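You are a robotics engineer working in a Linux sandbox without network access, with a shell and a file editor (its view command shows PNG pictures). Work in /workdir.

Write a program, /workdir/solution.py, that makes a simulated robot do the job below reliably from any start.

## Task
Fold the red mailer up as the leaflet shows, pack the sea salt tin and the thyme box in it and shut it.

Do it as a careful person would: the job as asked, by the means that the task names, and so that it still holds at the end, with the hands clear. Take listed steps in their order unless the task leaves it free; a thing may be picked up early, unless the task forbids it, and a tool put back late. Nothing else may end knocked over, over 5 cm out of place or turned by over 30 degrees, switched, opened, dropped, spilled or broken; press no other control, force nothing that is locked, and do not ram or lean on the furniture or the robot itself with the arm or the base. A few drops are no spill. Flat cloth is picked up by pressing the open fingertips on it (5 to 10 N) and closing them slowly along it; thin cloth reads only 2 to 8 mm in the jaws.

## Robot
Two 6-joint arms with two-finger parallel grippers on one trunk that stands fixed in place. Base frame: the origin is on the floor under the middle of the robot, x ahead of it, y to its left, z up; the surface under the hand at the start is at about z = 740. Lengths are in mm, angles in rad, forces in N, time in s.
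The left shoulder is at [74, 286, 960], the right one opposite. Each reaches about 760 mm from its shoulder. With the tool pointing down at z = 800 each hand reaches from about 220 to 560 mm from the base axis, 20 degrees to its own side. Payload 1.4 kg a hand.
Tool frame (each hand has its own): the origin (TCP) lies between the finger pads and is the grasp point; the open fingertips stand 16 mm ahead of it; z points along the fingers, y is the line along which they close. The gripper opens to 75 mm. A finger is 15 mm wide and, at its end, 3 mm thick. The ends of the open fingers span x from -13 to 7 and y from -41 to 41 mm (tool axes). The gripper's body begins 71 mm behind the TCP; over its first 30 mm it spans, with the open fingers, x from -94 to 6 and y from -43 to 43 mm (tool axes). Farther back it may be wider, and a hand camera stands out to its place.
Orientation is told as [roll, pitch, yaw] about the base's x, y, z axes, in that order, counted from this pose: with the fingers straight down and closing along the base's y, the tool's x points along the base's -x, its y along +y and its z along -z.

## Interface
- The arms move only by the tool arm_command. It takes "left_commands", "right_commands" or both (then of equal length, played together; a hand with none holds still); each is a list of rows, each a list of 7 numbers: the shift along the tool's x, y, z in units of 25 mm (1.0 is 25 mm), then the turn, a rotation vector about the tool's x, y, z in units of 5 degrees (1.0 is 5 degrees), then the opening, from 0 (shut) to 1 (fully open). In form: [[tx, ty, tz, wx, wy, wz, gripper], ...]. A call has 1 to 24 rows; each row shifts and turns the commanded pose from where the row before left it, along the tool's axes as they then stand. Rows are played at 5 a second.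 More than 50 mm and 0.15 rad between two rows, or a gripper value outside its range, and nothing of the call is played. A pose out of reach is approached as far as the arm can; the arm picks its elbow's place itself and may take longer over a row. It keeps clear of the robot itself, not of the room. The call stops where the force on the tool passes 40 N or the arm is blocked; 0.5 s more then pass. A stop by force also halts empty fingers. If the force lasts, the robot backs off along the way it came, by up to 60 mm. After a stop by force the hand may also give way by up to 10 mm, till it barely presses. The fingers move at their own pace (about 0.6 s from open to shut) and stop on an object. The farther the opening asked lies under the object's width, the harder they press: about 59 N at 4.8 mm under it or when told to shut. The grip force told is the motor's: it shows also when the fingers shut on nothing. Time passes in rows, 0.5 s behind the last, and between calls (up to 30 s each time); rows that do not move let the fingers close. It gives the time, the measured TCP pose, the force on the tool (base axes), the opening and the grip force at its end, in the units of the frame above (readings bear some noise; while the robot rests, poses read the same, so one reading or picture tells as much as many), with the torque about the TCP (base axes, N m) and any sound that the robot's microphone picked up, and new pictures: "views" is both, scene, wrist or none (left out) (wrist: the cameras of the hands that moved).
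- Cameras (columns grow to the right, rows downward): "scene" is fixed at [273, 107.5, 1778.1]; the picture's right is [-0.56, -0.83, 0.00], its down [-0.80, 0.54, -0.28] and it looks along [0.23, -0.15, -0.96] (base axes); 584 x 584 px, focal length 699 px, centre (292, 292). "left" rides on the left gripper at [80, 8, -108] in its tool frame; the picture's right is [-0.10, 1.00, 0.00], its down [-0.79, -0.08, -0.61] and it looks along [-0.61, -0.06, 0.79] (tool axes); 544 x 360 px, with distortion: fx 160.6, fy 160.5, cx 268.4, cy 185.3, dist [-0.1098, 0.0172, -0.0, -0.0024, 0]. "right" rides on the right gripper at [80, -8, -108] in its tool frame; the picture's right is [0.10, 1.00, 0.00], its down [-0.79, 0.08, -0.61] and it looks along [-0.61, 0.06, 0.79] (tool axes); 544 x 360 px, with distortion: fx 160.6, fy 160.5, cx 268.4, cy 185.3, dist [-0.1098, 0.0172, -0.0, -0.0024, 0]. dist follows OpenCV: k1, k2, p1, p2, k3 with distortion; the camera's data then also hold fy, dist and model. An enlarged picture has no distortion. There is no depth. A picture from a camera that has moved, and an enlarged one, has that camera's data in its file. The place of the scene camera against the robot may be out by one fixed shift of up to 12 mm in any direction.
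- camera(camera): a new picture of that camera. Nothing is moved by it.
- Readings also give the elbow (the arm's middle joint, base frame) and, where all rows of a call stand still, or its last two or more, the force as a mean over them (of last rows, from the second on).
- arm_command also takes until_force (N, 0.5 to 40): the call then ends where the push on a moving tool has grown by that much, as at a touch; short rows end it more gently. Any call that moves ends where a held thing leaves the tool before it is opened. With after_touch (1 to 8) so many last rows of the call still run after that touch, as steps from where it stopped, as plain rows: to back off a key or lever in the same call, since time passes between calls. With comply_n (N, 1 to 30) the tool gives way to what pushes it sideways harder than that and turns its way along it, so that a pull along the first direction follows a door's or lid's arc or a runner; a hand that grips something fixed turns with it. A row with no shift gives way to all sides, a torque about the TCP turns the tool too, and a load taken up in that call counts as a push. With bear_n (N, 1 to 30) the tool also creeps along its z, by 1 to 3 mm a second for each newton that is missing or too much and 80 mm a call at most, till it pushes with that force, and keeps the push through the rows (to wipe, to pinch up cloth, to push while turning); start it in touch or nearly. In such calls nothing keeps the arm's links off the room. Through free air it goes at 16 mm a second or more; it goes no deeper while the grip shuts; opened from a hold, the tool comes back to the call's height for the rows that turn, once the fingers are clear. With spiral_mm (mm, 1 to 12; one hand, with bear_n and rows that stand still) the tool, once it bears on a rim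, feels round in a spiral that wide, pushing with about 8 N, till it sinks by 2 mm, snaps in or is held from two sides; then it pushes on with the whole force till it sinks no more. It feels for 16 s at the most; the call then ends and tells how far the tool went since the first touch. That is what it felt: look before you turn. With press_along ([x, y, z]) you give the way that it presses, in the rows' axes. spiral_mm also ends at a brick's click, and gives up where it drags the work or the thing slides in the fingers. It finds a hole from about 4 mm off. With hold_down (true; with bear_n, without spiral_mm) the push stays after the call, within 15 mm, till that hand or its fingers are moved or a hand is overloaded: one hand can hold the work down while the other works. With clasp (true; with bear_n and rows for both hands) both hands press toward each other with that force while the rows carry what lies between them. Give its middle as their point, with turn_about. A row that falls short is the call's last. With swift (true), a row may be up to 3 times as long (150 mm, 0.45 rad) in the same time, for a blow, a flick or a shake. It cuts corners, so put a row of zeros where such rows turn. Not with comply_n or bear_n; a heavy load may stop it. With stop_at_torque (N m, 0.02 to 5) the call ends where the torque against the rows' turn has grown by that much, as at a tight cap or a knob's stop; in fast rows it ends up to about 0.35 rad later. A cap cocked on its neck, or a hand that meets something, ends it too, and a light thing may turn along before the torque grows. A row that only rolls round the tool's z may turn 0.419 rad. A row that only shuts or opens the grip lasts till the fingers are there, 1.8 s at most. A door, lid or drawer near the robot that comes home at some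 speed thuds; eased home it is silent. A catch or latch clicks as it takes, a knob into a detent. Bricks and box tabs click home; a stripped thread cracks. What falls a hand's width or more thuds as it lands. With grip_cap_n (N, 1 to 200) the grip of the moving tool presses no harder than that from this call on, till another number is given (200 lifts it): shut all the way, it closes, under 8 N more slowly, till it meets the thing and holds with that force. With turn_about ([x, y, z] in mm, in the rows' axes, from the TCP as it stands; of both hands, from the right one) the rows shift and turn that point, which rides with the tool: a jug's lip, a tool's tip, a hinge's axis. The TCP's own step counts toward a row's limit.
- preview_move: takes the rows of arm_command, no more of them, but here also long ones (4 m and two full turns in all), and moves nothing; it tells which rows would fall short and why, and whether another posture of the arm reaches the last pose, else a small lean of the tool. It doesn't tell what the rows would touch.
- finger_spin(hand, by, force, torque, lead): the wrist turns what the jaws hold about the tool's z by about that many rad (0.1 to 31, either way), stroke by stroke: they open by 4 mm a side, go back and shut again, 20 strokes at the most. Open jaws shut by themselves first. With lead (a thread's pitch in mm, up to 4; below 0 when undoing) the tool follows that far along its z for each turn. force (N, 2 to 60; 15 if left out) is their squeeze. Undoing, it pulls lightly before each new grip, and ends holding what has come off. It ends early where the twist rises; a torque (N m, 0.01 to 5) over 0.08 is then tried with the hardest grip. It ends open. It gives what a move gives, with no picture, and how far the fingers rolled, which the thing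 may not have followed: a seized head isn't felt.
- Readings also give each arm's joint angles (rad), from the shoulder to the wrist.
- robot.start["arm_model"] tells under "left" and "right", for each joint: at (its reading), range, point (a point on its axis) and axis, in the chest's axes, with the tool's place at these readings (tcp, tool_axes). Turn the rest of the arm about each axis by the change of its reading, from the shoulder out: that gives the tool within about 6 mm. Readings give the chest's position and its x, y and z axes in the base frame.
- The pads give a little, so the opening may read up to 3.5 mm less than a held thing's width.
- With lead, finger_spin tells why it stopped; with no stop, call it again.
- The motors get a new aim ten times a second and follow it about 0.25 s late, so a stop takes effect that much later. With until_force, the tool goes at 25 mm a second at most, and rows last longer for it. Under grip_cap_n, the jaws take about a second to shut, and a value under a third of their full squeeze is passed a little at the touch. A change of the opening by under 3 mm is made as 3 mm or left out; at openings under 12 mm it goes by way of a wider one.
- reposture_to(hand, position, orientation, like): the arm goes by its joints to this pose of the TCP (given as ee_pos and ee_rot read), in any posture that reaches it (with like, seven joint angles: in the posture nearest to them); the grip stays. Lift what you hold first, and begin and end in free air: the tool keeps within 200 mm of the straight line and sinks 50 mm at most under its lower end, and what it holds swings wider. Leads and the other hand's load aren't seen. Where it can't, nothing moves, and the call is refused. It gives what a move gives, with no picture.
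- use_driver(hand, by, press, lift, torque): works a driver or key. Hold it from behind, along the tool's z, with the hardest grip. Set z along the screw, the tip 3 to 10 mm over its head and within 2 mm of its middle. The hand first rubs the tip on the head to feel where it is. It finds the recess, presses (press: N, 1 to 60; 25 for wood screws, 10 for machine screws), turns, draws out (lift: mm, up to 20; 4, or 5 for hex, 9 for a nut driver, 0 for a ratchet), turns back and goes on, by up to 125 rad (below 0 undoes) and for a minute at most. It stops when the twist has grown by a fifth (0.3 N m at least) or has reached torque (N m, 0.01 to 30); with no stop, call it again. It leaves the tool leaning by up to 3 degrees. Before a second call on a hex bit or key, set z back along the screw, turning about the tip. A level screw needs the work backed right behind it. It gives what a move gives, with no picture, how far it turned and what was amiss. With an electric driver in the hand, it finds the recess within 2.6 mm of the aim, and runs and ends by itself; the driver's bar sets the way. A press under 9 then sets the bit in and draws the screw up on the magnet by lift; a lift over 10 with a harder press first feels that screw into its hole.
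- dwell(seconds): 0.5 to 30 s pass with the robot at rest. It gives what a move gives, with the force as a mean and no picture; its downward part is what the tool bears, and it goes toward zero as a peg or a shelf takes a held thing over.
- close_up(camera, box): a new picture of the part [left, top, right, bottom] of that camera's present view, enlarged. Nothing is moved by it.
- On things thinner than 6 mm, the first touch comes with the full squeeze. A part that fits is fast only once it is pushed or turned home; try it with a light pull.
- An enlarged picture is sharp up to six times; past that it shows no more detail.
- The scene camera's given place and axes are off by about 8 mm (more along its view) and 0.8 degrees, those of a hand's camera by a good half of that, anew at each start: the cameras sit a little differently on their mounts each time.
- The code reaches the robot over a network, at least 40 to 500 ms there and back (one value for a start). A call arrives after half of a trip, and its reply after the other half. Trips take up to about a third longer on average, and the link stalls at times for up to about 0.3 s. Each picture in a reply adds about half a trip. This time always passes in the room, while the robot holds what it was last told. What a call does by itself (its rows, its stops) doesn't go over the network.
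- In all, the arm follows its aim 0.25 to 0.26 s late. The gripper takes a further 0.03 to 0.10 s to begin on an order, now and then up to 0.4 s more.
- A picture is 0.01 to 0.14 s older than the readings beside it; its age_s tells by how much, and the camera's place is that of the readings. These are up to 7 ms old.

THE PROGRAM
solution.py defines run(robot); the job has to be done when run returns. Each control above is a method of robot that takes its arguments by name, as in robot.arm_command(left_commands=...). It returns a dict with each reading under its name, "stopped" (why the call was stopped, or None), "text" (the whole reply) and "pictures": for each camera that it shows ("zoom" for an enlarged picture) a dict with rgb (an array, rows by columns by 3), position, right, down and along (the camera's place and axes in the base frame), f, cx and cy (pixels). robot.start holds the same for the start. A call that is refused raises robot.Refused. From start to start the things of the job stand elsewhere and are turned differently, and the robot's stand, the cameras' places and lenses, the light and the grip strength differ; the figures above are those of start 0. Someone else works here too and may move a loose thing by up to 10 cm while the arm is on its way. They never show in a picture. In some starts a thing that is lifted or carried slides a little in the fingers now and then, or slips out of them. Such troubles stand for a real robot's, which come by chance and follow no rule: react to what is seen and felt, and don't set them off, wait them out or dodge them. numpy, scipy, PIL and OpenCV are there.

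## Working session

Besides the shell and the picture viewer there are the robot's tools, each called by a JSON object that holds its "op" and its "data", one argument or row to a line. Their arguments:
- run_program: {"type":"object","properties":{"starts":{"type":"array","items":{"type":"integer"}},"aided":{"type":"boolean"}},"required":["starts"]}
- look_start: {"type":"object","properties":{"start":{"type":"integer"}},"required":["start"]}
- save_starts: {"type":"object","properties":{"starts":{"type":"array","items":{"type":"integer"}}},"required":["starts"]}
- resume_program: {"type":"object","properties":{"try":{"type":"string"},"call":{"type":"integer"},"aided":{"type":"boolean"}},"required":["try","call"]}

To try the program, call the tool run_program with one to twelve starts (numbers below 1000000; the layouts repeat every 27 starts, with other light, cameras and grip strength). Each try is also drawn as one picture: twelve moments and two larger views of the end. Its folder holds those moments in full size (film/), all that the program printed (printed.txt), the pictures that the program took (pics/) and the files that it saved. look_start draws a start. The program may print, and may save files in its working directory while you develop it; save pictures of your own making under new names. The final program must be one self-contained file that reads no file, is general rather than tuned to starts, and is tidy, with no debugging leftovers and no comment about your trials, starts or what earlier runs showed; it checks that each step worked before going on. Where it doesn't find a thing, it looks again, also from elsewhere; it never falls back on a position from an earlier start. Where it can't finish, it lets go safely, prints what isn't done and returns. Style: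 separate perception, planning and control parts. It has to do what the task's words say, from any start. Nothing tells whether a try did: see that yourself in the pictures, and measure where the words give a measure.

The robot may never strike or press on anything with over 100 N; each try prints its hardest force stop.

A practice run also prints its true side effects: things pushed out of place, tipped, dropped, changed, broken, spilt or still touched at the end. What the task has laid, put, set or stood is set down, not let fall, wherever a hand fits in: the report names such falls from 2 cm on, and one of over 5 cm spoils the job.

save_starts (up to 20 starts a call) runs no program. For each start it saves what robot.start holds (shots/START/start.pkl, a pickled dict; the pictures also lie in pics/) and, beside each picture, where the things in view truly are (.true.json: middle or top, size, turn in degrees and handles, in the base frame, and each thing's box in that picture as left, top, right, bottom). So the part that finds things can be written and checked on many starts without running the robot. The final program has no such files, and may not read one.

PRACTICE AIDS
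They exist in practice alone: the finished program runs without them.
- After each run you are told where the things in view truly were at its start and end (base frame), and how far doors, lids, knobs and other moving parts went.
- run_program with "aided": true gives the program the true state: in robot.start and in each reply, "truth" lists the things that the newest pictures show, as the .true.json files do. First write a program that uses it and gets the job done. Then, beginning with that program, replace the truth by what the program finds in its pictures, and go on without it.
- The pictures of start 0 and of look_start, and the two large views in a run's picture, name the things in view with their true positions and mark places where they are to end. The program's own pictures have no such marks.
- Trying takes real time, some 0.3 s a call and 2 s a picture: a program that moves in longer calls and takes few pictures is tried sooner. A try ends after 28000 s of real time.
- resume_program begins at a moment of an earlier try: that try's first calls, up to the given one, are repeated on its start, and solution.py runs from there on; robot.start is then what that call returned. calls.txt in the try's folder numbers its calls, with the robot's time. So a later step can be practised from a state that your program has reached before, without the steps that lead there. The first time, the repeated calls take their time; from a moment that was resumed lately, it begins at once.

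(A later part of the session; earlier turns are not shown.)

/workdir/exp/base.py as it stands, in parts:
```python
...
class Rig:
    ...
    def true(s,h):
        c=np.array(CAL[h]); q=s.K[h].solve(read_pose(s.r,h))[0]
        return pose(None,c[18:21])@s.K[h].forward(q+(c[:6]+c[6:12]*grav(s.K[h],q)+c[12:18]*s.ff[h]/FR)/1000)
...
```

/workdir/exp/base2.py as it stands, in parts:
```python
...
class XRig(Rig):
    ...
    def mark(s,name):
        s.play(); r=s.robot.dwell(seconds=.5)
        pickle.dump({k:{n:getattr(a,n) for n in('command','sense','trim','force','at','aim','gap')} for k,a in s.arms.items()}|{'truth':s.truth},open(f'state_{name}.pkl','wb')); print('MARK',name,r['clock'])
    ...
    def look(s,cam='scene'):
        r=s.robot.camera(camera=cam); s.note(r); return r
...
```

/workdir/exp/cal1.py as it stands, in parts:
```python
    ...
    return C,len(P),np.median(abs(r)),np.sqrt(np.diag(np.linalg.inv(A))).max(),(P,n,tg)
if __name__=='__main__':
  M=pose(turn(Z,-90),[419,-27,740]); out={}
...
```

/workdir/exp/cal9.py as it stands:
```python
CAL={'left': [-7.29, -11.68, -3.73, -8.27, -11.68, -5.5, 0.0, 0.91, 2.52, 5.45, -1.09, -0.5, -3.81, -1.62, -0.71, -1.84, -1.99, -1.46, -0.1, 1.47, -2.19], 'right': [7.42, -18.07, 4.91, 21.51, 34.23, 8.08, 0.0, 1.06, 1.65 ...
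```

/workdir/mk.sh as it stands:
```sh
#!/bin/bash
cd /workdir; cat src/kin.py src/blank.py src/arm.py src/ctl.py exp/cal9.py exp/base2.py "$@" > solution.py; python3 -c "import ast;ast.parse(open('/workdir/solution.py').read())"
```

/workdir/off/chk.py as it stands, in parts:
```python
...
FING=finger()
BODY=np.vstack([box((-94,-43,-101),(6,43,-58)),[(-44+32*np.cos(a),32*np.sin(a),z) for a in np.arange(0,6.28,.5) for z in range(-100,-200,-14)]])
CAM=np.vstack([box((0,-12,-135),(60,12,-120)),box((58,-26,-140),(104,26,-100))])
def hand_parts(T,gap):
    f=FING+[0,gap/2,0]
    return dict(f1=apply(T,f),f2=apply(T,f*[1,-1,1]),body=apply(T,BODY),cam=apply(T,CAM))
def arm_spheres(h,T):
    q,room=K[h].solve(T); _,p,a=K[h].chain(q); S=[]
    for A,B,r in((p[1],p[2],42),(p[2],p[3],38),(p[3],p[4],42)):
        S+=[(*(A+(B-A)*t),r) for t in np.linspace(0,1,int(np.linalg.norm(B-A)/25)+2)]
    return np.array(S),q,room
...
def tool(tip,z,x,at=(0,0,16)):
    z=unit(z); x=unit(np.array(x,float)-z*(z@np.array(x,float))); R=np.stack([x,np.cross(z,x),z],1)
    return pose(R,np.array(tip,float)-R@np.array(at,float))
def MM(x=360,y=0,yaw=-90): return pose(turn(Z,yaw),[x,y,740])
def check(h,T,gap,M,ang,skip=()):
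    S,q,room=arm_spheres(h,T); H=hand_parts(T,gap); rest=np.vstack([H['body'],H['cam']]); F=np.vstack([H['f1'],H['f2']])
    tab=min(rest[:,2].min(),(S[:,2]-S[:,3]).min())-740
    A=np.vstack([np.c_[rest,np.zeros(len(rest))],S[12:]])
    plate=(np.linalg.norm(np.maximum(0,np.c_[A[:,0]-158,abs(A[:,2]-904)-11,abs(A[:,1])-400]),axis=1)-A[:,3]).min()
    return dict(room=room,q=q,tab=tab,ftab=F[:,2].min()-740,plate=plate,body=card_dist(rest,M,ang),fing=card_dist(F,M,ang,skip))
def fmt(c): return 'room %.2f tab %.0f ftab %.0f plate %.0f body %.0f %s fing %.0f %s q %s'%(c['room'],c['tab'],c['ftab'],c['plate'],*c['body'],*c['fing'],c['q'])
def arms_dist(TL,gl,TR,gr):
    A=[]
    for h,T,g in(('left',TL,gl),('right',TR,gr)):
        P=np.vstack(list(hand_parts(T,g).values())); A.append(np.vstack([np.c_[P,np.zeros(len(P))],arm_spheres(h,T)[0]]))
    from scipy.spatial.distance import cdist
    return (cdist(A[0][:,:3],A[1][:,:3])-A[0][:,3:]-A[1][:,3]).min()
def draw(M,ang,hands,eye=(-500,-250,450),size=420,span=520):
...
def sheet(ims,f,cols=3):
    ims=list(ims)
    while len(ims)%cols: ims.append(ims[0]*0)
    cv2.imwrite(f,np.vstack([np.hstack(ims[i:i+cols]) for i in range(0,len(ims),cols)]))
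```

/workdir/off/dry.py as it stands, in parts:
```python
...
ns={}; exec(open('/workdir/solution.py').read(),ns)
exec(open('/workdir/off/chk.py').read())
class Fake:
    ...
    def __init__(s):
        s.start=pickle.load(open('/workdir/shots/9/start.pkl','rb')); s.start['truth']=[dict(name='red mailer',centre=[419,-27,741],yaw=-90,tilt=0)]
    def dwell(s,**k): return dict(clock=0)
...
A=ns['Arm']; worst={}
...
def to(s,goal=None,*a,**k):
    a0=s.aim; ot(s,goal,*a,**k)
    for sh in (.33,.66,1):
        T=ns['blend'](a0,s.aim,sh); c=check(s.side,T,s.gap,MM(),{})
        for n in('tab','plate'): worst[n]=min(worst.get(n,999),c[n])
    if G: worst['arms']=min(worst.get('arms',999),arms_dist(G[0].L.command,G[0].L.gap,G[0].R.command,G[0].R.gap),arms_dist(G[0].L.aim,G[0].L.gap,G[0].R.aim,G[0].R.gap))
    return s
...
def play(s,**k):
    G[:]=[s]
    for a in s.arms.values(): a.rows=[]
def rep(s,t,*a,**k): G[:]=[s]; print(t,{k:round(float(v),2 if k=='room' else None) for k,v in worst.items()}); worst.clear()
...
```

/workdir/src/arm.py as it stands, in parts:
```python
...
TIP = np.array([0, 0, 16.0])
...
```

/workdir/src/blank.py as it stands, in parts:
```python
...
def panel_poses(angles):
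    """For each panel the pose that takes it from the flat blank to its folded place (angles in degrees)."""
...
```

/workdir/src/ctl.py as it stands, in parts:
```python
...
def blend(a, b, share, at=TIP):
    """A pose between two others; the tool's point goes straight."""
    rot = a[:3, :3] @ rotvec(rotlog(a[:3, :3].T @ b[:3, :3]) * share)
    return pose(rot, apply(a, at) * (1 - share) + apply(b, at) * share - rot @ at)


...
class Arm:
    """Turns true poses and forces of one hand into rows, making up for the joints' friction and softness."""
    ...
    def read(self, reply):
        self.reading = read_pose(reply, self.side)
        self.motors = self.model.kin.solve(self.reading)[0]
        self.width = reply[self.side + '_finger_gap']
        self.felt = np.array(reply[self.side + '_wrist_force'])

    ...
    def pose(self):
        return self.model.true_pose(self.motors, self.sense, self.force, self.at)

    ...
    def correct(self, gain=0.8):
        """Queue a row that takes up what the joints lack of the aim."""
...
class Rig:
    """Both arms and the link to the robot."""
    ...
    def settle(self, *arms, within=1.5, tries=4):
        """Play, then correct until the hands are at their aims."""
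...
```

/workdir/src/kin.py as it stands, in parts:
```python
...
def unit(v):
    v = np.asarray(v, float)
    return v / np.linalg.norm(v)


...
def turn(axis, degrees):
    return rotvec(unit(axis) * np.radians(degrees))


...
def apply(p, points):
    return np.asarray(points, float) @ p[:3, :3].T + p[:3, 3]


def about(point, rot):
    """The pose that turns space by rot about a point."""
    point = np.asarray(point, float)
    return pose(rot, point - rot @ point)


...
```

```bash
cd /workdir
cat > off/t3.py <<'E'
exec(open('/workdir/off/chk.py').read())
import json,glob
for s in range(27):
    T={}
    for f in glob.glob(f'/workdir/shots/{s}/pics/*.true.json'):
        d=json.load(open(f)); d=d if isinstance(d,list) else d.get('things',d)
        for t in d: T[t['name']]=t
    g=lambda n:(' %4d %4d %4d |'%(*T[n]['centre'][:2],T[n]['yaw'])) if n in T else ' '*15+' |'
    print('%2d'%s,g('red mailer'),g('sea salt tin'),g('thyme box'),g('leaflet'))
print(T.get('leaflet'))
E
python3 off/t3.py
cat > off/t4.py <<'E'
exec(open('/workdir/off/chk.py').read())
H0=hand_parts(np.eye(4),3); HP=np.vstack([H0['body'],H0['cam']])[::2]
def quick(h,T):
    S,q,room=arm_spheres(h,T); A=np.vstack([np.c_[apply(T,HP),np.zeros(len(HP))],S[12:]])
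    plate=(np.linalg.norm(np.maximum(0,np.c_[A[:,0]-158,abs(A[:,2]-904)-11,abs(A[:,1])-400]),axis=1)-A[:,3]).min()
    return min(room/.15,((A[:,2]-A[:,3]).min()-740)/12,plate/15)
def span(M,name,G):
    ok=[th for th in range(30,156,5) if quick('right',M@panel_poses({name:th})[name]@G)>=1]
    return '%3d-%3d'%(ok[0],ok[-1]) if ok else '   -   '
if __name__=='__main__':
 for x,y,yaw in [(345,0,-90),(345,-60,-90),(400,0,-90),(400,-60,-90),(350,0,-105),(350,-60,-105),(360,0,-120),(360,-60,-120),(375,0,-135)]:
    M=MM(x,y,yaw); o='%d %d %d  F:'%(x,y,yaw)
    for lean in (0,15,30):
        s,c=np.sin(np.radians(lean)),np.cos(np.radians(lean))
        o+=' '+span(M,'front',tool([35,-90,1.5],[-s,c,0],[1,0,0]))
    o+='  B:'
    for lean in (30,38,45):
        s,c=np.sin(np.radians(lean)),np.cos(np.radians(lean))
        o+=' '+span(M,'back',tool([104,86,1.5],[-s,-c,0],[1,0,0]))
    print(o)
E
python3 off/t4.py
```

```text
 0   473  -49  -97 |   374  216  -77 |   426 -377   42 |                 |
 1   418   39  -77 |   410  328   42 |   574 -185  106 |                 |
 2   312 -124 -118 |   503   97 -165 |   262 -390   76 |                 |
 3   395  116 -111 |   611  230  -33 |   496 -258  -18 |                 |
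 4   416  174 -148 |   316  347   97 |   511 -260 -115 |                 |
 5   507    4   83 |   290  331   61 |   461 -302   -6 |                 |
 6   354   18  -96 |   536  215   65 |   386 -290 -130 |                 |
 7   482  -90  -92 |   514  221   95 |   637 -289  -11 |                 |
 8   346  -27 -136 |   377  183    9 |   410 -434  120 |                 |
 9   419  -27  -90 |   388  271  149 |   570 -241  -82 |                 |
10   364   23  -74 |   519  289 -152 |   482 -246 -106 |                 |
11   390   -9 -103 |   539  203   22 |   446 -418   39 |                 |
12   444   19 -109 |   633  244  -18 |   532 -337 -167 |                 |
13   414  -38  -59 |   662  226  129 |   504 -331 -157 |                 |
14   391  -56 -107 |   580  177  -19 |   636 -287  -73 |                 |
15   457  -70   69 |   557  287  161 |   548 -290  152 |                 |
16   488  -40  -78 |   743  226    4 |   472 -283  -21 |                 |
17   489  -61 -118 |   580  221 -113 |   562 -411   65 |                 |
18   487  -63   30 |   613  326  -63 |   685 -188  160 |                 |
19   400  -76 -119 |   403  192   45 |   528 -396  -40 |                 |
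20   374 -174   34 |   592  112  168 |   488 -400  105 |                 |
21   441  145  139 |   326  379  164 |   403 -179   66 |                 |
22   417   55 -150 |   337  337  159 |   307 -192 -171 |                 |
23   368  -76  -98 |   533  154 -153 |   419 -373   79 |                 |
24   482   37  113 |   328  293   -7 |   429 -250 -127 |                 |
25   424  -32 -123 |   586  257  -84 |   586 -309   10 |                 |
26   344  -24  -56 |   445  256 -143 |   366 -441  -29 |                 |
None
345 0 -90  F:  65-115  65-125  65-135  B:  60-130  60-130  55-130
345 -60 -90  F:  65-120  65-130  65-135  B:  60-130  60-130  60-130
400 0 -90  F:  55-110  55-120  55-125  B:  70-145  65-140  65-140
400 -60 -90  F:  55-115  55-120  55-125  B:  70-140  70-140  65-140
350 0 -105  F:  70-125  70-135  70-150  B:  45-125  40-120  40-120
350 -60 -105  F:  70-125  70-140  70-145  B:  50-125  45-120  45-120
360 0 -120  F:  75-135  80-150  70-150  B:  30-125  30-120  40-115
360 -60 -120  F:  75-135  80-150  70-150  B:  35-125  30-120  40-110
375 0 -135  F:  70-145  80-155  65-150  B:  30-125  30-120  40-110
```

```bash
cd /workdir; sed -i 's/box((-94,-43,-101),(6,43,-58))/box((-94,-43,-101),(6,43,-71))/; s/box((58,-26,-140),(104,26,-100))/box((60,-26,-138),(104,26,-96))/' off/chk.py
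cat > exp/ops1.py <<'E'

def sincos(d): return np.sin(np.radians(d)),np.cos(np.radians(d))
def park(g,s): g.arms[s].to(tool([330,-s*330,900],-Z,-X),75)
def drag(g,arm,M,goal,spot=(0,0),press=8,mu=.5):
    s=1 if arm.side=='right' else -1
    G=lambda h:tool([*spot,3+h],-Z,[s,-1,0])
    arm.to(M@G(60),75); arm.to(M@G(8),step=12); g.settle(arm); arm.to(M@G(0),step=3); arm.to(force=-press*Z,rows=2)
    d=apply(goal,[*spot,0])-apply(M,[*spot,0]); F=-press*Z+unit(d)*press*mu
    arm.to(force=F,rows=2); arm.to(goal@G(0),force=F,step=10); g.rep('drag',arm)
    arm.aim=arm.pose; arm.to(force=-press*Z,rows=2); arm.to(rows=2); arm.to(pose(None,[0,0,15])@arm.aim,step=5); arm.to(pose(None,[0,0,60])@arm.aim); g.rep('dragged',arm)
def flip(g,arm,M,hold,out,xdir,lean,length,top=45,press=25,cap=15,a0=-2.0):
    o=np.array([*out,0.]); xd=np.array([*xdir,0.]); ax=np.cross(o,Z); sn,cs=sincos(lean)
    z=-Z*cs-xd*sn
    sy=np.sign(np.cross(z,xd)@o); cx=6 if lean>0 else -4 if lean<0 else 1
    def P(a,gap,h=0):
        at=np.array([cx,-sy*(gap/2+1.5),16]); return M@about([*hold,3+h],turn(ax,a))@tool([*hold,3+h],z,xd,at),at
    G=min(75,length+12)
    mid=np.array([cx,0,16]); arm.to(P(a0,G,60)[0],G,at=mid); arm.to(P(a0,G,8)[0],at=mid,step=12); g.settle(arm)
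    arm.to(P(a0,G)[0],at=mid,step=3); arm.to(force=-15*Z,at=mid,rows=3); g.play()
    G2=length+3
    arm.gap=G2-14; arm.to(P(a0,G2+3)[0],force=-press*Z,at=P(0,G2+3)[1],rows=5); g.play(grip_cap_n=cap); g.rep('pinch',arm)
    T,at=P(top,G2+3); arm.to(T,force=-press*Z,at=at); g.rep('flip',arm)
    arm.to(at=at,rows=2); arm.to(P(top,G,12)[0],G,at=at,rows=3); arm.to(P(top-10,G,60)[0]); g.rep('rel',arm)
def on_panel(M,name,angles,tip,z,x): return M@panel_poses(angles)[name]@tool([*tip,1.5],[*z,0],[*x,0])
def mix(A,B,t): return blend(A,B,float(np.clip(t,0,1)),np.zeros(3))
def back_fold(g,arm,M,M2,M3):
    E=('back_ear',1); sn,cs=sincos(29)
    P=lambda M,th,e,h=0: pose(None,h*Z)@on_panel(M,E,{'back':th,E:e},(110,82),(-sn,-cs),(-1,0))
    th0=g.truth['back wall']['now']; e0=g.truth['right back ear']['now']
    T=P(M,38,12); T[:3,3]+=apply(P(M,th0,e0),[0,0,5])-apply(T,[0,0,5])
    arm.to(pose(None,50*Z)@T@pose(None,[0,0,-50]),26); arm.to(T@pose(None,[0,0,-35])); g.settle(arm); arm.to(T,step=8); g.settle(arm); g.rep('fork',arm); g.look(arm.side)
    arm.gap=0; arm.to(P(M,38,12,1),rows=4); g.play(grip_cap_n=200); g.rep('grasp',arm)
    for th in range(50,141,10):
        arm.to(P(mix(M,M2,(th-50)/80),th,np.interp(th,[38,70,140],[12,0,-5]),1),force=-Z*th/40)
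        if th in(90,120,140): g.rep(th,arm)
    arm.to(P(M2,146,-6,2),force=-5*Z); g.rep(146,arm)
    for th in (125,105,85): arm.to(P(mix(M2,M3,(146-th)/60),th,0,1))
    g.rep('back',arm); arm.to(gap=30,rows=2); arm.to(arm.aim@pose(None,[-10,0,-60])); g.rep('rel',arm)
def place(x,y,yaw): return pose(turn(Z,yaw),[x,y,740])
E
cat > exp/e11.py <<'E'
def run(robot):
    g=XRig(robot); L,R=g.L,g.R
    park(g,-1); drag(g,R,g.M(),place(350,10,-118)); g.mark('dragged')
    flip(g,R,g.M(),(100,45),(0,1),(1,0),20,58,top=50)
    g.mark('flipped')
    R.to(pose(None,[0,-80,60])@R.aim); R.to(tool([480,-230,860],[0,.5,-1],[.3,-1,0]))
    back_fold(g,R,g.M(),place(410,0,-90),place(410,0,-90))
    g.mark('back')
E
./mk.sh exp/ops1.py exp/e11.py
sed -i "s/dict(name='red mailer',centre=\[419,-27,741\],yaw=-90,tilt=0)\]/dict(name='red mailer',centre=[float(sys.argv[1]),float(sys.argv[2]),741],yaw=float(sys.argv[3]),tilt=0)]+[dict(name=n,now=20) for n in ('back wall','right back ear','front wall')]/" off/dry.py; python3 off/dry.py 350 10 -118
cat > off/t5.py <<'E'
exec(open('/workdir/off/chk.py').read())
E=('back_ear',1); s,c=np.sin(np.radians(29)),np.cos(np.radians(29)); G=tool([110,82,1.5],[-s,-c,0],[-1,0,0])
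for M,th,e in((MM(350,10,-118),38,12),(MM(350,10,-105),45,12),(MM(350,10,-118),60,3),(MM(380,5,-104),90,0),(MM(410,0,-90),140,-5),(MM(410,0,-90),146,-6),(MM(410,0,-90),85,0)):
    a={'back':th,E:e}; print(th,fmt(check('right',M@panel_poses(a)[E]@G,3,M,a,(E,))))
E
python3 off/t5.py
```

```text
38 room -0.34 tab 30 ftab 20 plate 147 body 1 tuck fing 16 ('wing', 1) q [0.08 0.81 1.96 0.8  0.74 2.4 ]
45 room -0.14 tab 36 ftab 22 plate 185 body 1 tuck fing 16 ('wing', 1) q [0.12 0.9  1.68 1.01 0.87 2.2 ]
60 room -0.30 tab 36 ftab 24 plate 132 body -0 tuck fing 14 ('wing', 1) q [0.14 0.59 2.23 0.39 0.88 2.36]
90 room -0.01 tab 62 ftab 29 plate 163 body -0 tuck fing 14 ('wing', 1) q [0.2  0.54 2.22 0.15 1.12 2.07]
140 room 0.43 tab 17 ftab 17 plate 87 body 0 tuck fing 14 ('wing', 1) q [ 0.22  0.74  2.51 -0.99  1.23  1.63]
146 room 0.35 tab 13 ftab 15 plate 73 body 0 tuck fing 13 ('inner', 1) q [ 0.23  0.81  2.54 -1.19  1.26  1.6 ]
85 room 0.32 tab 58 ftab 29 plate 208 body -0 tuck fing 14 ('wing', 1) q [0.15 0.86 1.59 0.7  1.06 1.74]<string>:12: RuntimeWarning: invalid value encountered in divide
numpy/linalg/_linalg.py:2431: RuntimeWarning: invalid value encountered in det
  r = _umath_linalg.det(a, signature=signature)
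Traceback (most recent call last):
  File "/workdir/off/dry.py", line 29, in <module>
    ns['run'](Fake())
    ~~~~~~~~~^^^^^^^^
  File "<string>", line 466, in run
  File "<string>", line 433, in drag
  File "/workdir/off/dry.py", line 17, in to
    a0=s.aim; ot(s,goal,*a,**k)
              ~~^^^^^^^^^^^^^^^
  File "<string>", line 307, in to
  File "/workdir/off/dry.py", line 15, in queue
    r=s.model.kin.solve(c)[1]; worst['room']=min(worst.get('room',9),r); oq(s,c,gap)
                                                                         ~~^^^^^^^^^
  File "<string>", line 313, in queue
  File "<string>", line 261, in steps_between
  File "<string>", line 26, in rotlog
  File "scipy/spatial/transform/_rotation.pyx", line 1159, in scipy.spatial.transform._rotation.Rotation.from_matrix
numpy.linalg.LinAlgError: SVD did not converge
```

```bash
cd /workdir; cat >> off/chk.py <<'E'
def sincos(d): return np.sin(np.radians(d)),np.cos(np.radians(d))
def lean(tip,az,el,roll=0,at=(0,0,16)):
    "body toward azimuth az (from +u to +v), elevation el; roll 0: tool x horizontal, clockwise of az; 90: camera on top"
    sa,ca=sincos(az); se,ce=sincos(el); d=np.array([ca*ce,sa*ce,se])
    return tool(tip,-d,turn(d,-roll)@[sa,-ca,0],at)
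E
cat > off/t6.py <<'E'
exec(open('/workdir/off/chk.py').read())
ims=[]
for M in (MM(365,0,-125),MM(375,20,-145),MM(380,30,180)):
  print(M[:3,3])
  TL=M@lean([10,-15,3],-100,34,180); print('hold',fmt(check('left',TL,0,M,{'back':140,'lid':5},('floor',))))
  for th,p,az,el in ((25,(130,130,30),20,18),(25,(60,125,30),25,18),(38,None,35,20),(60,None,45,25),(90,None,55,40),(120,None,60,55),(140,None,60,70)):
    s,c=sincos(th); p=p or (45,52.5+52*c+4*s,1.5+52*s-4*c); T=M@lean(p,az,el); a={'back':th}
    print(th,fmt(check('right',T,0,M,a,('back',))),'arms %.0f'%arms_dist(TL,0,T,0))
    if M[0,3]==375 and th in(38,90,140): ims.append(draw(M,a,[('left',TL,0),('right',T,0)],eye=(-500,-350,300),size=360))
  TR=M@lean([10,10,3],-15,45,0); print('holdR',fmt(check('right',TR,0,M,{'back':80,'front':140},('floor',))))
  for th,az,el in ((20,-100,28),(60,-100,35),(90,-105,50),(120,-110,60),(140,-115,65)):
    s,c=sincos(th); p=(-30,-52.5-50*c-4*s,1.5+50*s-4*c); T=M@lean(p,az,el,180); a={'back':80,'front':th}
    print(th,fmt(check('left',T,0,M,a,('front',))),'arms %.0f'%arms_dist(T,0,TR,0))
    if M[0,3]==375 and th in(20,90,140): ims.append(draw(M,a,[('left',T,0),('right',TR,0)],eye=(-500,-350,300),size=360))
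sheet(ims,'/workdir/pics/m.png')
E
python3 off/t6.py
```

```text
[365.   0. 740.]
hold room 0.28 tab 16 ftab 1 plate 23 body -1 lid fing 7 ('wing', -1) q [ 0.65  0.83  2.59 -1.25  1.46  1.5 ]
25 room 0.29 tab 16 ftab 26 plate 114 body 63 ('wing', 1) fing 9 ('wing', 1) q [-0.18  0.87  2.11 -0.09  0.32  0.27] arms 182
25 room 0.32 tab 16 ftab 26 plate 157 body 2 ('wing', 1) fing -1 ('wing', 1) q [ 0.    0.94  1.95 -0.25  0.36  0.52] arms 144
38 room 0.33 tab 20 ftab 28 plate 162 body -1 lid fing -1 lid q [0.09 0.97 1.79 0.14 0.36 0.26] arms 113
60 room 0.40 tab 42 ftab 42 plate 166 body -1 ('wing', 1) fing 0 lid q [ 0.14  0.99  1.56  0.66  0.44 -0.07] arms 106
90 room 0.67 tab 76 ftab 52 plate 154 body 25 ('wing', 1) fing 2 lid q [ 0.27  0.9   1.5   0.84  0.7  -0.12] arms 90
120 room 0.74 tab 95 ftab 47 plate 130 body 53 ('wing', 1) fing 4 lid q [ 0.41  0.8   1.56  0.8   0.96 -0.03] arms 68
140 room 0.79 tab 105 ftab 37 plate 105 body 68 ('wing', 1) fing 3 lid q [0.54 0.75 1.61 0.75 1.22 0.11] arms 51
holdR room 0.54 tab 34 ftab 1 plate 55 body -1 ('wing', 1) fing -1 front q [ 0.62  0.65  2.49 -0.79  1.52  1.52]
20 room -0.37 tab 18 ftab 13 plate -26 body 67 ('front_ear', -1) fing 22 ('front_ear', -1) q [ 0.43  1.08  2.91 -1.91  1.26  1.4 ] arms 90
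60 room 0.17 tab 57 ftab 41 plate -8 body 70 ('front_ear', -1) fing 25 ('front_ear', -1) q [ 0.47  0.57  2.89 -1.25  1.31  1.39] arms 62
90 room 0.48 tab 91 ftab 50 plate 22 body 70 ('front_ear', -1) fing 26 ('front_ear', -1) q [ 0.49  0.31  2.58 -0.41  1.33  1.27] arms 34
120 room 0.78 tab 101 ftab 46 plate 57 body 72 ('front_ear', -1) fing 28 ('front_ear', -1) q [ 0.51  0.41  2.27 -0.02  1.35  1.18] arms 26
140 room 0.97 tab 97 ftab 36 plate 76 body 49 ('wing', -1) fing 29 ('front_ear', -1) q [0.52 0.52 2.09 0.16 1.36 1.09] arms 25
[375.  20. 740.]
hold room 0.60 tab 16 ftab 1 plate 72 body -1 lid fing 7 ('wing', -1) q [ 0.41  0.8   2.45 -0.94  0.99  1.11]
25 room 0.02 tab 16 ftab 26 plate 24 body 63 ('wing', 1) fing 9 ('wing', 1) q [-0.13  0.97  2.72 -1.51  0.57  1.04] arms 182
25 room 0.25 tab 16 ftab 26 plate 89 body 2 ('wing', 1) fing -1 ('wing', 1) q [ 0.04  0.93  2.47 -1.29  0.64  1.11] arms 144
38 room 0.55 tab 20 ftab 28 plate 102 body -1 lid fing -1 lid q [ 0.12  0.88  2.35 -0.99  0.58  0.98] arms 113
60 room 0.51 tab 42 ftab 42 plate 104 body -1 ('wing', 1) fing 0 lid q [ 0.17  0.75  2.22 -0.45  0.55  0.7 ] arms 106
90 room 0.71 tab 76 ftab 52 plate 109 body 25 ('wing', 1) fing 2 lid q [0.3  0.65 2.01 0.15 0.75 0.44] arms 90
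120 room 0.97 tab 95 ftab 47 plate 97 body 53 ('wing', 1) fing 4 lid q [0.45 0.64 1.88 0.38 1.01 0.44] arms 68
140 room 0.99 tab 105 ftab 37 plate 86 body 68 ('wing', 1) fing 3 lid q [0.59 0.67 1.75 0.55 1.27 0.53] arms 51
holdR room 0.14 tab 34 ftab 1 plate 34 body -1 ('wing', 1) fing -1 front q [ 0.82  0.66  2.44 -0.68  1.9   1.92]
20 room 0.45 tab 18 ftab 13 plate 57 body 67 ('front_ear', -1) fing 22 ('front_ear', -1) q [ 0.06  0.78  2.61 -0.98  0.68  0.86] arms 90
60 room 0.50 tab 57 ftab 41 plate 52 body 70 ('front_ear', -1) fing 25 ('front_ear', -1) q [ 0.16  0.54  2.55 -0.62  0.82  0.86] arms 62
90 room 0.78 tab 91 ftab 50 plate 71 body 70 ('front_ear', -1) fing 26 ('front_ear', -1) q [ 0.29  0.45  2.28 -0.05  1.03  0.77] arms 34
120 room 1.05 tab 101 ftab 46 plate 98 body 72 ('front_ear', -1) fing 28 ('front_ear', -1) q [0.38 0.55 2.01 0.25 1.16 0.72] arms 26
140 room 1.14 tab 97 ftab 36 plate 114 body 49 ('wing', -1) fing 29 ('front_ear', -1) q [0.43 0.65 1.83 0.4  1.22 0.65] arms 25
[380.  30. 740.]
hold room 0.57 tab 16 ftab 1 plate 136 body -1 lid fing 7 ('wing', -1) q [0.29 0.93 1.8  0.24 0.6  0.21]
25 room -1.11 tab 16 ftab 26 plate -38 body 63 ('wing', 1) fing 9 ('wing', 1) q [ 1.17  1.68  2.98 -2.64  2.34  1.89] arms 182
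25 room -0.86 tab 16 ftab 26 plate -27 body 2 ('wing', 1) fing -1 ('wing', 1) q [ 0.65  1.4   2.89 -2.39  1.77  1.64] arms 144
38 room -0.53 tab 20 ftab 28 plate -17 body -1 lid fing -1 lid q [ 0.56  1.16  2.83 -2.06  1.52  1.55] arms 113
60 room -0.10 tab 42 ftab 42 plate -9 body -1 ('wing', 1) fing 0 lid q [ 0.49  0.84  2.82 -1.63  1.3   1.44] arms 106
90 room 0.44 tab 76 ftab 52 plate 22 body 25 ('wing', 1) fing 2 lid q [ 0.53  0.43  2.62 -0.73  1.24  1.28] arms 90
120 room 0.75 tab 95 ftab 47 plate 32 body 53 ('wing', 1) fing 4 lid q [ 0.62  0.42  2.31 -0.16  1.33  1.22] arms 68
140 room 0.81 tab 105 ftab 37 plate 48 body 68 ('wing', 1) fing 3 lid q [0.7  0.54 1.99 0.28 1.46 1.25] arms 51
holdR room -0.74 tab 34 ftab 1 plate 31 body -1 ('wing', 1) fing -1 front q [1.06 0.75 2.05 0.1  2.33 2.8 ]
20 room 0.47 tab 18 ftab 13 plate 176 body 67 ('front_ear', -1) fing 22 ('front_ear', -1) q [ 0.04  1.09  1.47  0.83  0.5  -0.27] arms 90
60 room 0.58 tab 57 ftab 41 plate 165 body 70 ('front_ear', -1) fing 25 ('front_ear', -1) q [ 0.12  0.93  1.56  0.74  0.61 -0.1 ] arms 62
90 room 0.73 tab 91 ftab 50 plate 165 body 70 ('front_ear', -1) fing 26 ('front_ear', -1) q [ 0.26  0.86  1.48  0.8   0.87 -0.  ] arms 34
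120 room 0.66 tab 101 ftab 46 plate 166 body 72 ('front_ear', -1) fing 28 ('front_ear', -1) q [0.38 0.89 1.36 0.87 1.05 0.03] arms 26
140 room 0.60 tab 97 ftab 36 plate 168 body 49 ('wing', -1) fing 29 ('front_ear', -1) q [0.45 0.95 1.25 0.93 1.13 0.01] arms 25
```

View /workdir/pics/m.png

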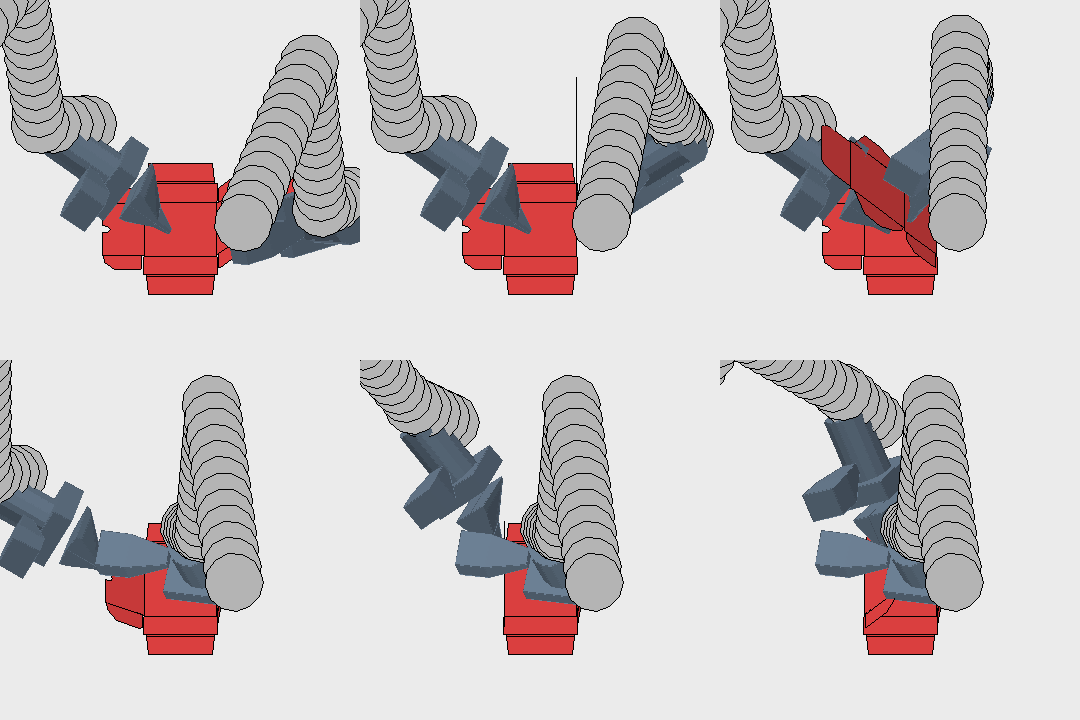

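```bash
cd /workdir; python3 - <<'E'
s=open('exp/ops1.py').read()
s=s[:s.index('def back_fold')]+'''def place(x,y,yaw): return pose(turn(Z,yaw),[x,y,740])
def lean(tip,az,el,roll=0,at=(0,0,16)):
    sa,ca=sincos(az); se,ce=sincos(el); d=np.array([ca*ce,sa*ce,se])
    return tool(tip,-d,turn(d,-roll)@[sa,-ca,0],at)
def up(h,T): return pose(None,h*Z)@T
def hold(g,arm,T,press=22,above=70):
    arm.to(up(above,T),0); arm.to(up(8,T),step=15); g.settle(arm,within=3); arm.to(T,step=4); arm.to(force=-press*Z,rows=4); g.play(grip_cap_n=200)
def unhold(g,arm,above=80):
    arm.to(rows=4); arm.to(up(12,arm.aim),step=6); arm.to(up(above-12,arm.aim))
def moment(L,th): return .03*L*(12+.45*(th-12))
def back_push(g,M):
    L,R=g.L,g.R
    R.to(M@lean((190,170,70),20,45),0); R.to(M@lean((170,195,28),22,19))
    hold(g,L,M@lean((25,-30,3),-110,30,180)); g.settle(R,within=3); g.rep('ready',R)
    R.to(M@lean((110,170,27),25,19),step=12); g.rep('in',R)
    for th in range(38,149,10):
        s,c=sincos(th); T=M@lean((45,52.5+50*c+4*s,1.5+50*s-4*c),np.interp(th,[38,90,140],[32,50,55]),np.interp(th,[38,60,90,140],[20,25,38,62]))
        R.to(T,force=M[:3,:3]@[0,-s,c]*moment(170,th)/50*min(1,th/70),step=8)
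        if th in (38,68,98,128,148): g.settle(R,within=5,tries=2); g.rep(th,R)
    for k in range(2): R.correct(); g.rep('more',R)
    for th in (125,100,70):
        s,c=sincos(th); R.to(M@lean((45,52.5+50*c+4*s,1.5+50*s-4*c),45,np.interp(th,[60,90,140],[25,38,62])),step=10)
    R.to(M@lean((170,120,80),25,35)); unhold(g,L); g.rep('rel',R)
def front_fold(g,arm,M,M2,M3):
    sn,cs=sincos(28)
    P=lambda M,th,h=0: up(h,on_panel(M,'front',{'front':th},(-32,-90),(sn,cs),(-1,0)))
    th0=g.truth['front wall']['now']; a=52
    T=P(M,a); T[:3,3]+=apply(P(M,th0),[0,0,4])-apply(T,[0,0,4])+2*Z
    arm.to(up(40,T)@pose(None,[0,0,-50]),28); arm.to(pose(None,M[:3,:3]@[0,-28,10])@T); g.settle(arm); arm.to(T,step=8); g.settle(arm); g.rep('fork',arm); g.look(arm.side)
    arm.gap=0; arm.to(P(M,a,1),rows=4); g.play(grip_cap_n=200); g.rep('grasp',arm)
    for th in range(60,151,10):
        arm.to(P(mix(M,M2,(th-50)/80),th,1),force=-Z*th/40)
        if th in(90,120,140,150): g.rep(th,arm)
    for th in (125,105,85): arm.to(P(mix(M2,M3,(146-th)/60),th,1))
    g.rep('back',arm); arm.to(gap=30,rows=2); arm.to(arm.aim@pose(None,[0,0,-60])); g.rep('rel',arm)
'''
s=s.replace("unit(d)*press","unit(d+1e-6)*press")
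open('exp/ops1.py','w').write(s)
E
cat > exp/e11.py <<'E'
def run(robot):
    g=XRig(robot); L,R=g.L,g.R
    park(g,-1); drag(g,R,g.M(),place(355,10,-120)); g.mark('dragged')
    flip(g,R,g.M(),(100,45),(0,1),(1,0),15,63,top=45)
    g.mark('flipped')
    back_push(g,g.M()); park(g,1)
    g.mark('back')
    flip(g,L,g.M(),(-40,-47),(0,-1),(-1,0),20,60,top=38)
    front_fold(g,L,g.M(),place(350,0,-72),place(390,0,-90))
    g.mark('front')
E
./mk.sh exp/ops1.py exp/e11.py; python3 off/dry.py 355 10 -120
```

```text
drag {'room': 0.14, 'tab': 90, 'plate': 85, 'arms': 176}
dragged {'room': 0.46, 'tab': 90, 'plate': 90, 'arms': 167}
pinch {'room': 0.58, 'tab': 84, 'plate': 96, 'arms': 294}
flip {'room': 0.67, 'tab': 57, 'plate': 48, 'arms': 249}
rel {'room': 0.7, 'tab': 57, 'plate': 48, 'arms': 246}
ready {'room': 0.02, 'tab': 9, 'plate': -1, 'arms': 262}
in {'room': 0.24, 'tab': 15, 'plate': 171, 'arms': 213}
38 {'room': 0.25, 'tab': 16, 'plate': 164, 'arms': 122}
68 {'room': 0.3, 'tab': 22, 'plate': 159, 'arms': 110}
98 {'room': 0.45, 'tab': 54, 'plate': 144, 'arms': 91}
128 {'room': 0.69, 'tab': 80, 'plate': 117, 'arms': 67}
148 {'room': 0.84, 'tab': 88, 'plate': 104, 'arms': 50}
more {'room': 0.89, 'tab': 88, 'plate': 104, 'arms': 50}
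more {'room': 0.89, 'tab': 88, 'plate': 104, 'arms': 50}
rel {'room': 0.02, 'tab': 9, 'plate': -1, 'arms': 69}
pinch {'room': 0.32, 'tab': 72, 'plate': 27, 'arms': 273}
flip {'room': 0.28, 'tab': 62, 'plate': 102, 'arms': 238}
rel {'room': -0.07, 'tab': 62, 'plate': 133, 'arms': 238}
fork {'room': 0.07, 'tab': 35, 'plate': -2, 'arms': 350}
grasp {'room': 0.22, 'tab': 42, 'plate': 8, 'arms': 341}
90 {'room': 0.32, 'tab': 59, 'plate': 32, 'arms': 270}
120 {'room': 0.86, 'tab': 65, 'plate': 108, 'arms': 262}
140 {'room': 0.6, 'tab': 39, 'plate': 139, 'arms': 273}
150 {'room': 0.32, 'tab': 21, 'plate': 159, 'arms': 296}
back {'room': 0.44, 'tab': 35, 'plate': 121, 'arms': 254}
rel {'room': 0.9, 'tab': 87, 'plate': 121, 'arms': 257}
```

```bash
cd /workdir; sed -i 's/place(355,10,-120)/place(365,10,-128)/; s/,20,60,top=38)/,25,60,top=36)/' exp/e11.py; sed -i 's/(25,-30,3),-110,30,180/(20,-30,3),-118,32,180/; s/arm.to(P(top-10,G,60)\[0\])/arm.to(P(top-20,G,60)[0])/' exp/ops1.py
./mk.sh exp/ops1.py exp/e11.py; python3 off/dry.py 365 10 -128 | grep -E "ready|rel|fork|flip|148"
```

```text
flip {'room': 0.77, 'tab': 57, 'plate': 51, 'arms': 233}
rel {'room': 0.78, 'tab': 57, 'plate': 49, 'arms': 228}
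ready {'room': 0.24, 'tab': 13, 'plate': 22, 'arms': 265}
148 {'room': 0.92, 'tab': 88, 'plate': 99, 'arms': 53}
rel {'room': 0.4, 'tab': 13, 'plate': 20, 'arms': 70}
flip {'room': 0.2, 'tab': 57, 'plate': 121, 'arms': 249}
rel {'room': -0.15, 'tab': 57, 'plate': 130, 'arms': 239}
fork {'room': 0.17, 'tab': 35, 'plate': 23, 'arms': 361}
rel {'room': 0.9, 'tab': 87, 'plate': 121, 'arms': 257}
```

{"op": "run_program", "data": {
  "starts": [9],
  "aided": true
}}

```text
start 9: the program crashed; ended at 35 s after 19 calls; force stops 0; side effects: none; picture: runs/021_start9/film.png
truly, at the start (base frame, mm): red mailer middle [419.0, -27.0, 741.0], turned -90.0 degrees; sea salt tin middle [388.0, 271.0, 749.0], turned 149.0 degrees; red mailer inside top [423.0, -27.0, 743.0], turned -90.0 degrees; thyme box middle [570.0, -241.0, 749.0], turned -82.0 degrees; grooved side middle [339.0, -555.0, 764.0], turned 90.0 degrees; red mailer left front ear middle [337.0, 81.0, 741.0], turned to -0.0 degrees (shut 90.0, open 0.0); grooved side middle [410.0, -555.0, 764.0], turned -90.0 degrees; red mailer left inner wall middle [419.0, 159.0, 741.0], turned to 0.0 degrees (shut 90.0, open 0.0); red mailer left wall top middle [419.0, 126.0, 741.0], turned to 0.0 degrees (shut 90.0, open 0.0); red mailer left outer wall middle [419.0, 92.0, 741.0], turned to -0.0 degrees (shut 90.0, open 0.0); red mailer front wall middle [336.0, -27.0, 741.0], turned to 0.0 degrees (shut 90.0, open 0.0); red mailer left back ear middle [501.0, 81.0, 741.0], turned to 0.0 degrees (shut 90.0, open 0.0); carved tile middle [499.0, -540.0, 748.0], turned -96.0 degrees; carved tile middle [499.0, -620.0, 748.0], turned -86.0 degrees; red mailer back wall middle [502.0, -27.0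, 741.0], turned to -0.0 degrees (shut 90.0, open 0.0); red mailer right inner wall middle [419.0, -213.0, 741.0], turned to 0.0 degrees (shut 90.0, open 0.0)
truly, at the end (base frame, mm): red mailer middle [383.0, 8.0, 742.0], turned -96.0 degrees; sea salt tin middle [388.0, 271.0, 749.0], turned 149.0 degrees; red mailer inside top [387.0, 7.0, 743.0], turned -96.0 degrees; thyme box middle [570.0, -241.0, 749.0], turned -82.0 degrees; red mailer front wall middle [301.0, 17.0, 742.0], turned to 0.0 degrees (shut 90.0, open 0.0); red mailer right front ear middle [290.0, -91.0, 742.0], turned to 0.0 degrees (shut 90.0, open 0.0); red mailer right lid wing middle [536.0, -109.0, 742.0], turned to -0.0 degrees (shut 90.0, open 0.0); red mailer right outer wall middle [370.0, -111.0, 742.0], turned to 0.0 degrees (shut 90.0, open 0.0); red mailer left front ear middle [313.0, 124.0, 742.0], turned to 0.0 degrees (shut 90.0, open 0.0); red mailer right back ear middle [452.0, -109.0, 742.0], turned to 0.0 degrees (shut 90.0, open 0.0); red mailer back wall middle [465.0, -1.0, 742.0], turned to 0.0 degrees (shut 90.0, open 0.0); red mailer left outer wall middle [396.0, 126.0, 742.0], turned to -0.0 degrees (shut 90.0, open 0.0); red mailer right wall top middle [366.0, -144.0, 742.0], turned to 0.4 degrees (shut 90.0, open 0.0); red mailer right inner wall middle [363.0, -177.0, 742.0], turned to 0.0 degrees (shut 90.0, open 0.0); red mailer left wall top middle [399.0, 160.0, 742.0], turned to 0.0 degrees (shut 90.0, open 0.0); red mailer left back ear middle [476.0, 106.0, 742.0], turned to 0.0 degrees (shut 90.0, open 0.0)
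truly, parts that move: red mailer left front ear turns from 90 (shut) to 0 (open) degrees: -0 at the start, -0 to -0 on the way, 0 at the end; red mailer left inner wall turns from 90 (shut) to 0 (open) degrees: 0 at the start, 0 to 0 on the way, 0 at the end; red mailer left wall top turns from 90 (shut) to 0 (open) degrees: 0 at the start, 0 to 0 on the way, 0 at the end; red mailer left outer wall turns from 90 (shut) to 0 (open) degrees: -0 at the start, -0 to -0 on the way, -0 at the end; red mailer front wall turns from 90 (shut) to 0 (open) degrees: 0 at the start, 0 to 0 on the way, 0 at the end; red mailer left back ear turns from 90 (shut) to 0 (open) degrees: 0 at the start, 0 to 0 on the way, 0 at the end; red mailer back wall turns from 90 (shut) to 0 (open) degrees: -0 at the start, -0 to -0 on the way, 0 at the end; red mailer right inner wall turns from 90 (shut) to 0 (open) degrees: 0 at the start, 0 to 0 on the way, 0 at the end
drag miss [ 1 -4  0] rot [-1 -0  1] gap 75 F[-2  9  6] [388, 2, 742] -94.0 t0 
dragged miss [-3  3  2] rot [ 1  1 -1] gap 75 F[ 2 -0 -4] [387, 2, 742] -94.0 t0 
MARK dragged 13.9
pinch miss [-1  8 -1] rot [ 1  0 -0] gap 54 F[-0  6 23] [388, 2, 742] -94.0 t0 
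flip miss [18 -0 -5] rot [-2 -3 -2] gap 52 F[-1  7 22] [385, 3, 742] -96.0 t0 
rel miss [-3 10  7] rot [ 3  2 -1] gap 75 F[ 4 -6 -0] [383, 8, 742] -96.0 t0 
MARK flipped 30.5
  >> ['right hand out of reach, approached as far as the arm can: row 16 (row 16: joint 4 at its end (1 is at the shoulder); short by 3.0 mm and 0.052 rad)']
Traceback (most recent call last):
  File "solution.py", line 490, in run
    back_push(g,g.M()); park(g,1)
    ~~~~~~~~~^^^^^^^^^
  File "solution.py", line 463, in back_push
    hold(g,L,M@lean((20,-30,3),-118,32,180)); g.settle(R,within=3); g.rep('ready',R)
    ~~~~^^^^^^^^^^^^^^^^^^^^^^^^^^^^^^^^^^^^
  File "solution.py", line 456, in hold
    arm.to(up(above,T),0); arm.to(up(8,T),step=15); g.settle(arm,within=3); arm.to(T,step=4); arm.to(force=-press*Z,rows=4); g.play(grip_cap_n=200)
                                                    ~~~~~~~~^^^^^^^^^^^^^^
  File "solution.py", line 366, in settle
    self.play()
    ~~~~~~~~~^^
  File "solution.py", line 357, in play
    raise Blocked(reply['stopped'] or 'a pose was out of reach')
<run_path>.Blocked: a pose was out of reach
```

```bash
cd /workdir; cat > exp/e12.py <<'E'
def run(robot):
    g=XRig(robot); L,R=g.L,g.R; park(g,-1); sg=1
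    for name,gap,z,w,N in (('open',75,-Z,3,16),('shut',0,-Z,3,16),('lean+x',75,[.4,0,-1],3,16),('lean-x',75,[-.3,0,-1],3,16),('side',0,[0,.5,-1],3,16),('table',0,-Z,0,16)):
        p=np.array([400,-40,740+w]) if w else np.array([400,-300,740]); T=tool(p,z,-X); sg=-sg
        R.to(up(50,T),gap); R.to(up(8,T)); g.settle(R); R.to(T,step=3); R.to(force=-N*Z,rows=3); g.play(); g.look(); m0=g.M()[:3,3]; p0=apply(R.pose,TIP); o=name
        for f in (.3,.5,.7,.9,1.1,1.3):
            R.to(force=N*(-Z+sg*f*X),rows=4); g.play(); g.look(); d=sg*(apply(R.pose,TIP)-p0)[0]; o+=' | %.1f: %.0f %.0f F%.0f,%.0f'%(f,d,sg*(g.M()[:3,3]-m0)[0],-sg*R.felt[0],R.felt[2])
            if d>25: break
        print(o); R.aim=R.pose; R.to(rows=4); R.to(up(40,R.aim))
E
./mk.sh exp/ops1.py exp/e12.py
```

```text
(no output)
```

{"op": "run_program", "data": {
  "starts": [9],
  "aided": true
}}

```text
start 9: the program crashed; ended at 46 s after 41 calls; force stops 0; side effects: kit box is still touched; picture: runs/022_start9/film.png
truly, at the start (base frame, mm): red mailer middle [419.0, -27.0, 741.0], turned -90.0 degrees; sea salt tin middle [388.0, 271.0, 749.0], turned 149.0 degrees; red mailer inside top [423.0, -27.0, 743.0], turned -90.0 degrees; thyme box middle [570.0, -241.0, 749.0], turned -82.0 degrees; grooved side middle [339.0, -555.0, 764.0], turned 90.0 degrees; red mailer left front ear middle [337.0, 81.0, 741.0], turned to -0.0 degrees (shut 90.0, open 0.0); grooved side middle [410.0, -555.0, 764.0], turned -90.0 degrees; red mailer left inner wall middle [419.0, 159.0, 741.0], turned to 0.0 degrees (shut 90.0, open 0.0); red mailer left wall top middle [419.0, 126.0, 741.0], turned to 0.0 degrees (shut 90.0, open 0.0); red mailer left outer wall middle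 [419.0, 92.0, 741.0], turned to -0.0 degrees (shut 90.0, open 0.0); red mailer front wall middle [336.0, -27.0, 741.0], turned to 0.0 degrees (shut 90.0, open 0.0); red mailer left back ear middle [501.0, 81.0, 741.0], turned to 0.0 degrees (shut 90.0, open 0.0); carved tile middle [499.0, -540.0, 748.0], turned -96.0 degrees; carved tile middle [499.0, -620.0, 748.0], turned -86.0 degrees; red mailer back wall middle [502.0, -27.0, 741.0], turned to -0.0 degrees (shut 90.0, open 0.0); red mailer right inner wall middle [419.0, -213.0, 741.0], turned to 0.0 degrees (shut 90.0, open 0.0)
truly, at the end (base frame, mm): red mailer middle [408.0, -21.0, 741.0], turned -86.0 degrees; sea salt tin middle [388.0, 271.0, 749.0], turned 149.0 degrees; red mailer inside top [412.0, -21.0, 743.0], turned -86.0 degrees; thyme box middle [570.0, -241.0, 749.0], turned -82.0 degrees; red mailer front wall middle [325.0, -26.0, 742.0], turned to 0.0 degrees (shut 90.0, open 0.0); red mailer right outer wall middle [415.0, -140.0, 742.0], turned to 0.0 degrees (shut 90.0, open 0.0); red mailer right front ear middle [333.0, -134.0, 742.0], turned to 0.0 degrees (shut 90.0, open 0.0); red mailer back wall middle [491.0, -16.0, 742.0], turned to 0.0 degrees (shut 90.0, open 0.0); red mailer right wall top middle [417.0, -174.0, 742.0], turned to -0.0 degrees (shut 90.0, open 0.0); red mailer right back ear middle [496.0, -124.0, 742.0], turned to 0.0 degrees (shut 90.0, open 0.0); red mailer left front ear middle [320.0, 81.0, 742.0], turned to 0.0 degrees (shut 90.0, open 0.0); red mailer left outer wall middle [400.0, 98.0, 742.0], turned to 0.1 degrees (shut 90.0, open 0.0); red mailer left back ear middle [483.0, 92.0, 742.0], turned to 0.1 degrees (shut 90.0, open 0.0); red mailer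 right inner wall middle [420.0, -207.0, 742.0], turned to 0.0 degrees (shut 90.0, open 0.0); red mailer left wall top middle [398.0, 131.0, 742.0], turned to 0.0 degrees (shut 90.0, open 0.0); red mailer lid middle [572.0, -11.0, 742.0], turned to -0.0 degrees (shut 90.0, open 0.0)
truly, parts that move: red mailer left front ear turns from 90 (shut) to 0 (open) degrees: -0 at the start, -0 to -0 on the way, 0 at the end; red mailer left inner wall turns from 90 (shut) to 0 (open) degrees: 0 at the start, 0 to 0 on the way, 0 at the end; red mailer left wall top turns from 90 (shut) to 0 (open) degrees: 0 at the start, 0 to 0 on the way, 0 at the end; red mailer left outer wall turns from 90 (shut) to 0 (open) degrees: -0 at the start, -0 to 0.1 on the way, 0.1 at the end; red mailer front wall turns from 90 (shut) to 0 (open) degrees: 0 at the start, 0 to 0 on the way, 0 at the end; red mailer left back ear turns from 90 (shut) to 0 (open) degrees: 0 at the start, 0 to 0.1 on the way, 0.1 at the end; red mailer back wall turns from 90 (shut) to 0 (open) degrees: -0 at the start, -0 to -0 on the way, 0 at the end; red mailer right inner wall turns from 90 (shut) to 0 (open) degrees: 0 at the start, 0 to 0 on the way, 0 at the end
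open | 0.3: 1 -0 F1,16 | 0.5: 2 1 F4,15 | 0.7: 17 17 F8,14 | 0.9: 60 63 F7,15
shut | 0.3: -1 0 F3,18 | 0.5: -1 0 F10,19 | 0.7: 8 12 F12,21 | 0.9: 48 53 F9,16
  >> ["right hand out of reach, approached as far as the arm can: row 2 (row 2: the arm would meet the robot's body; short by 6.0 mm and 0.017 rad)"]
Traceback (most recent call last):
  File "solution.py", line 491, in run
    R.to(force=N*(-Z+sg*f*X),rows=4); g.play(); g.look(); d=sg*(apply(R.pose,TIP)-p0)[0]; o+=' | %.1f: %.0f %.0f F%.0f,%.0f'%(f,d,sg*(g.M()[:3,3]-m0)[0],-sg*R.felt[0],R.felt[2])
                                      ~~~~~~^^
  File "solution.py", line 357, in play
    raise Blocked(reply['stopped'] or 'a pose was out of reach')
<run_path>.Blocked: a pose was out of reach
```

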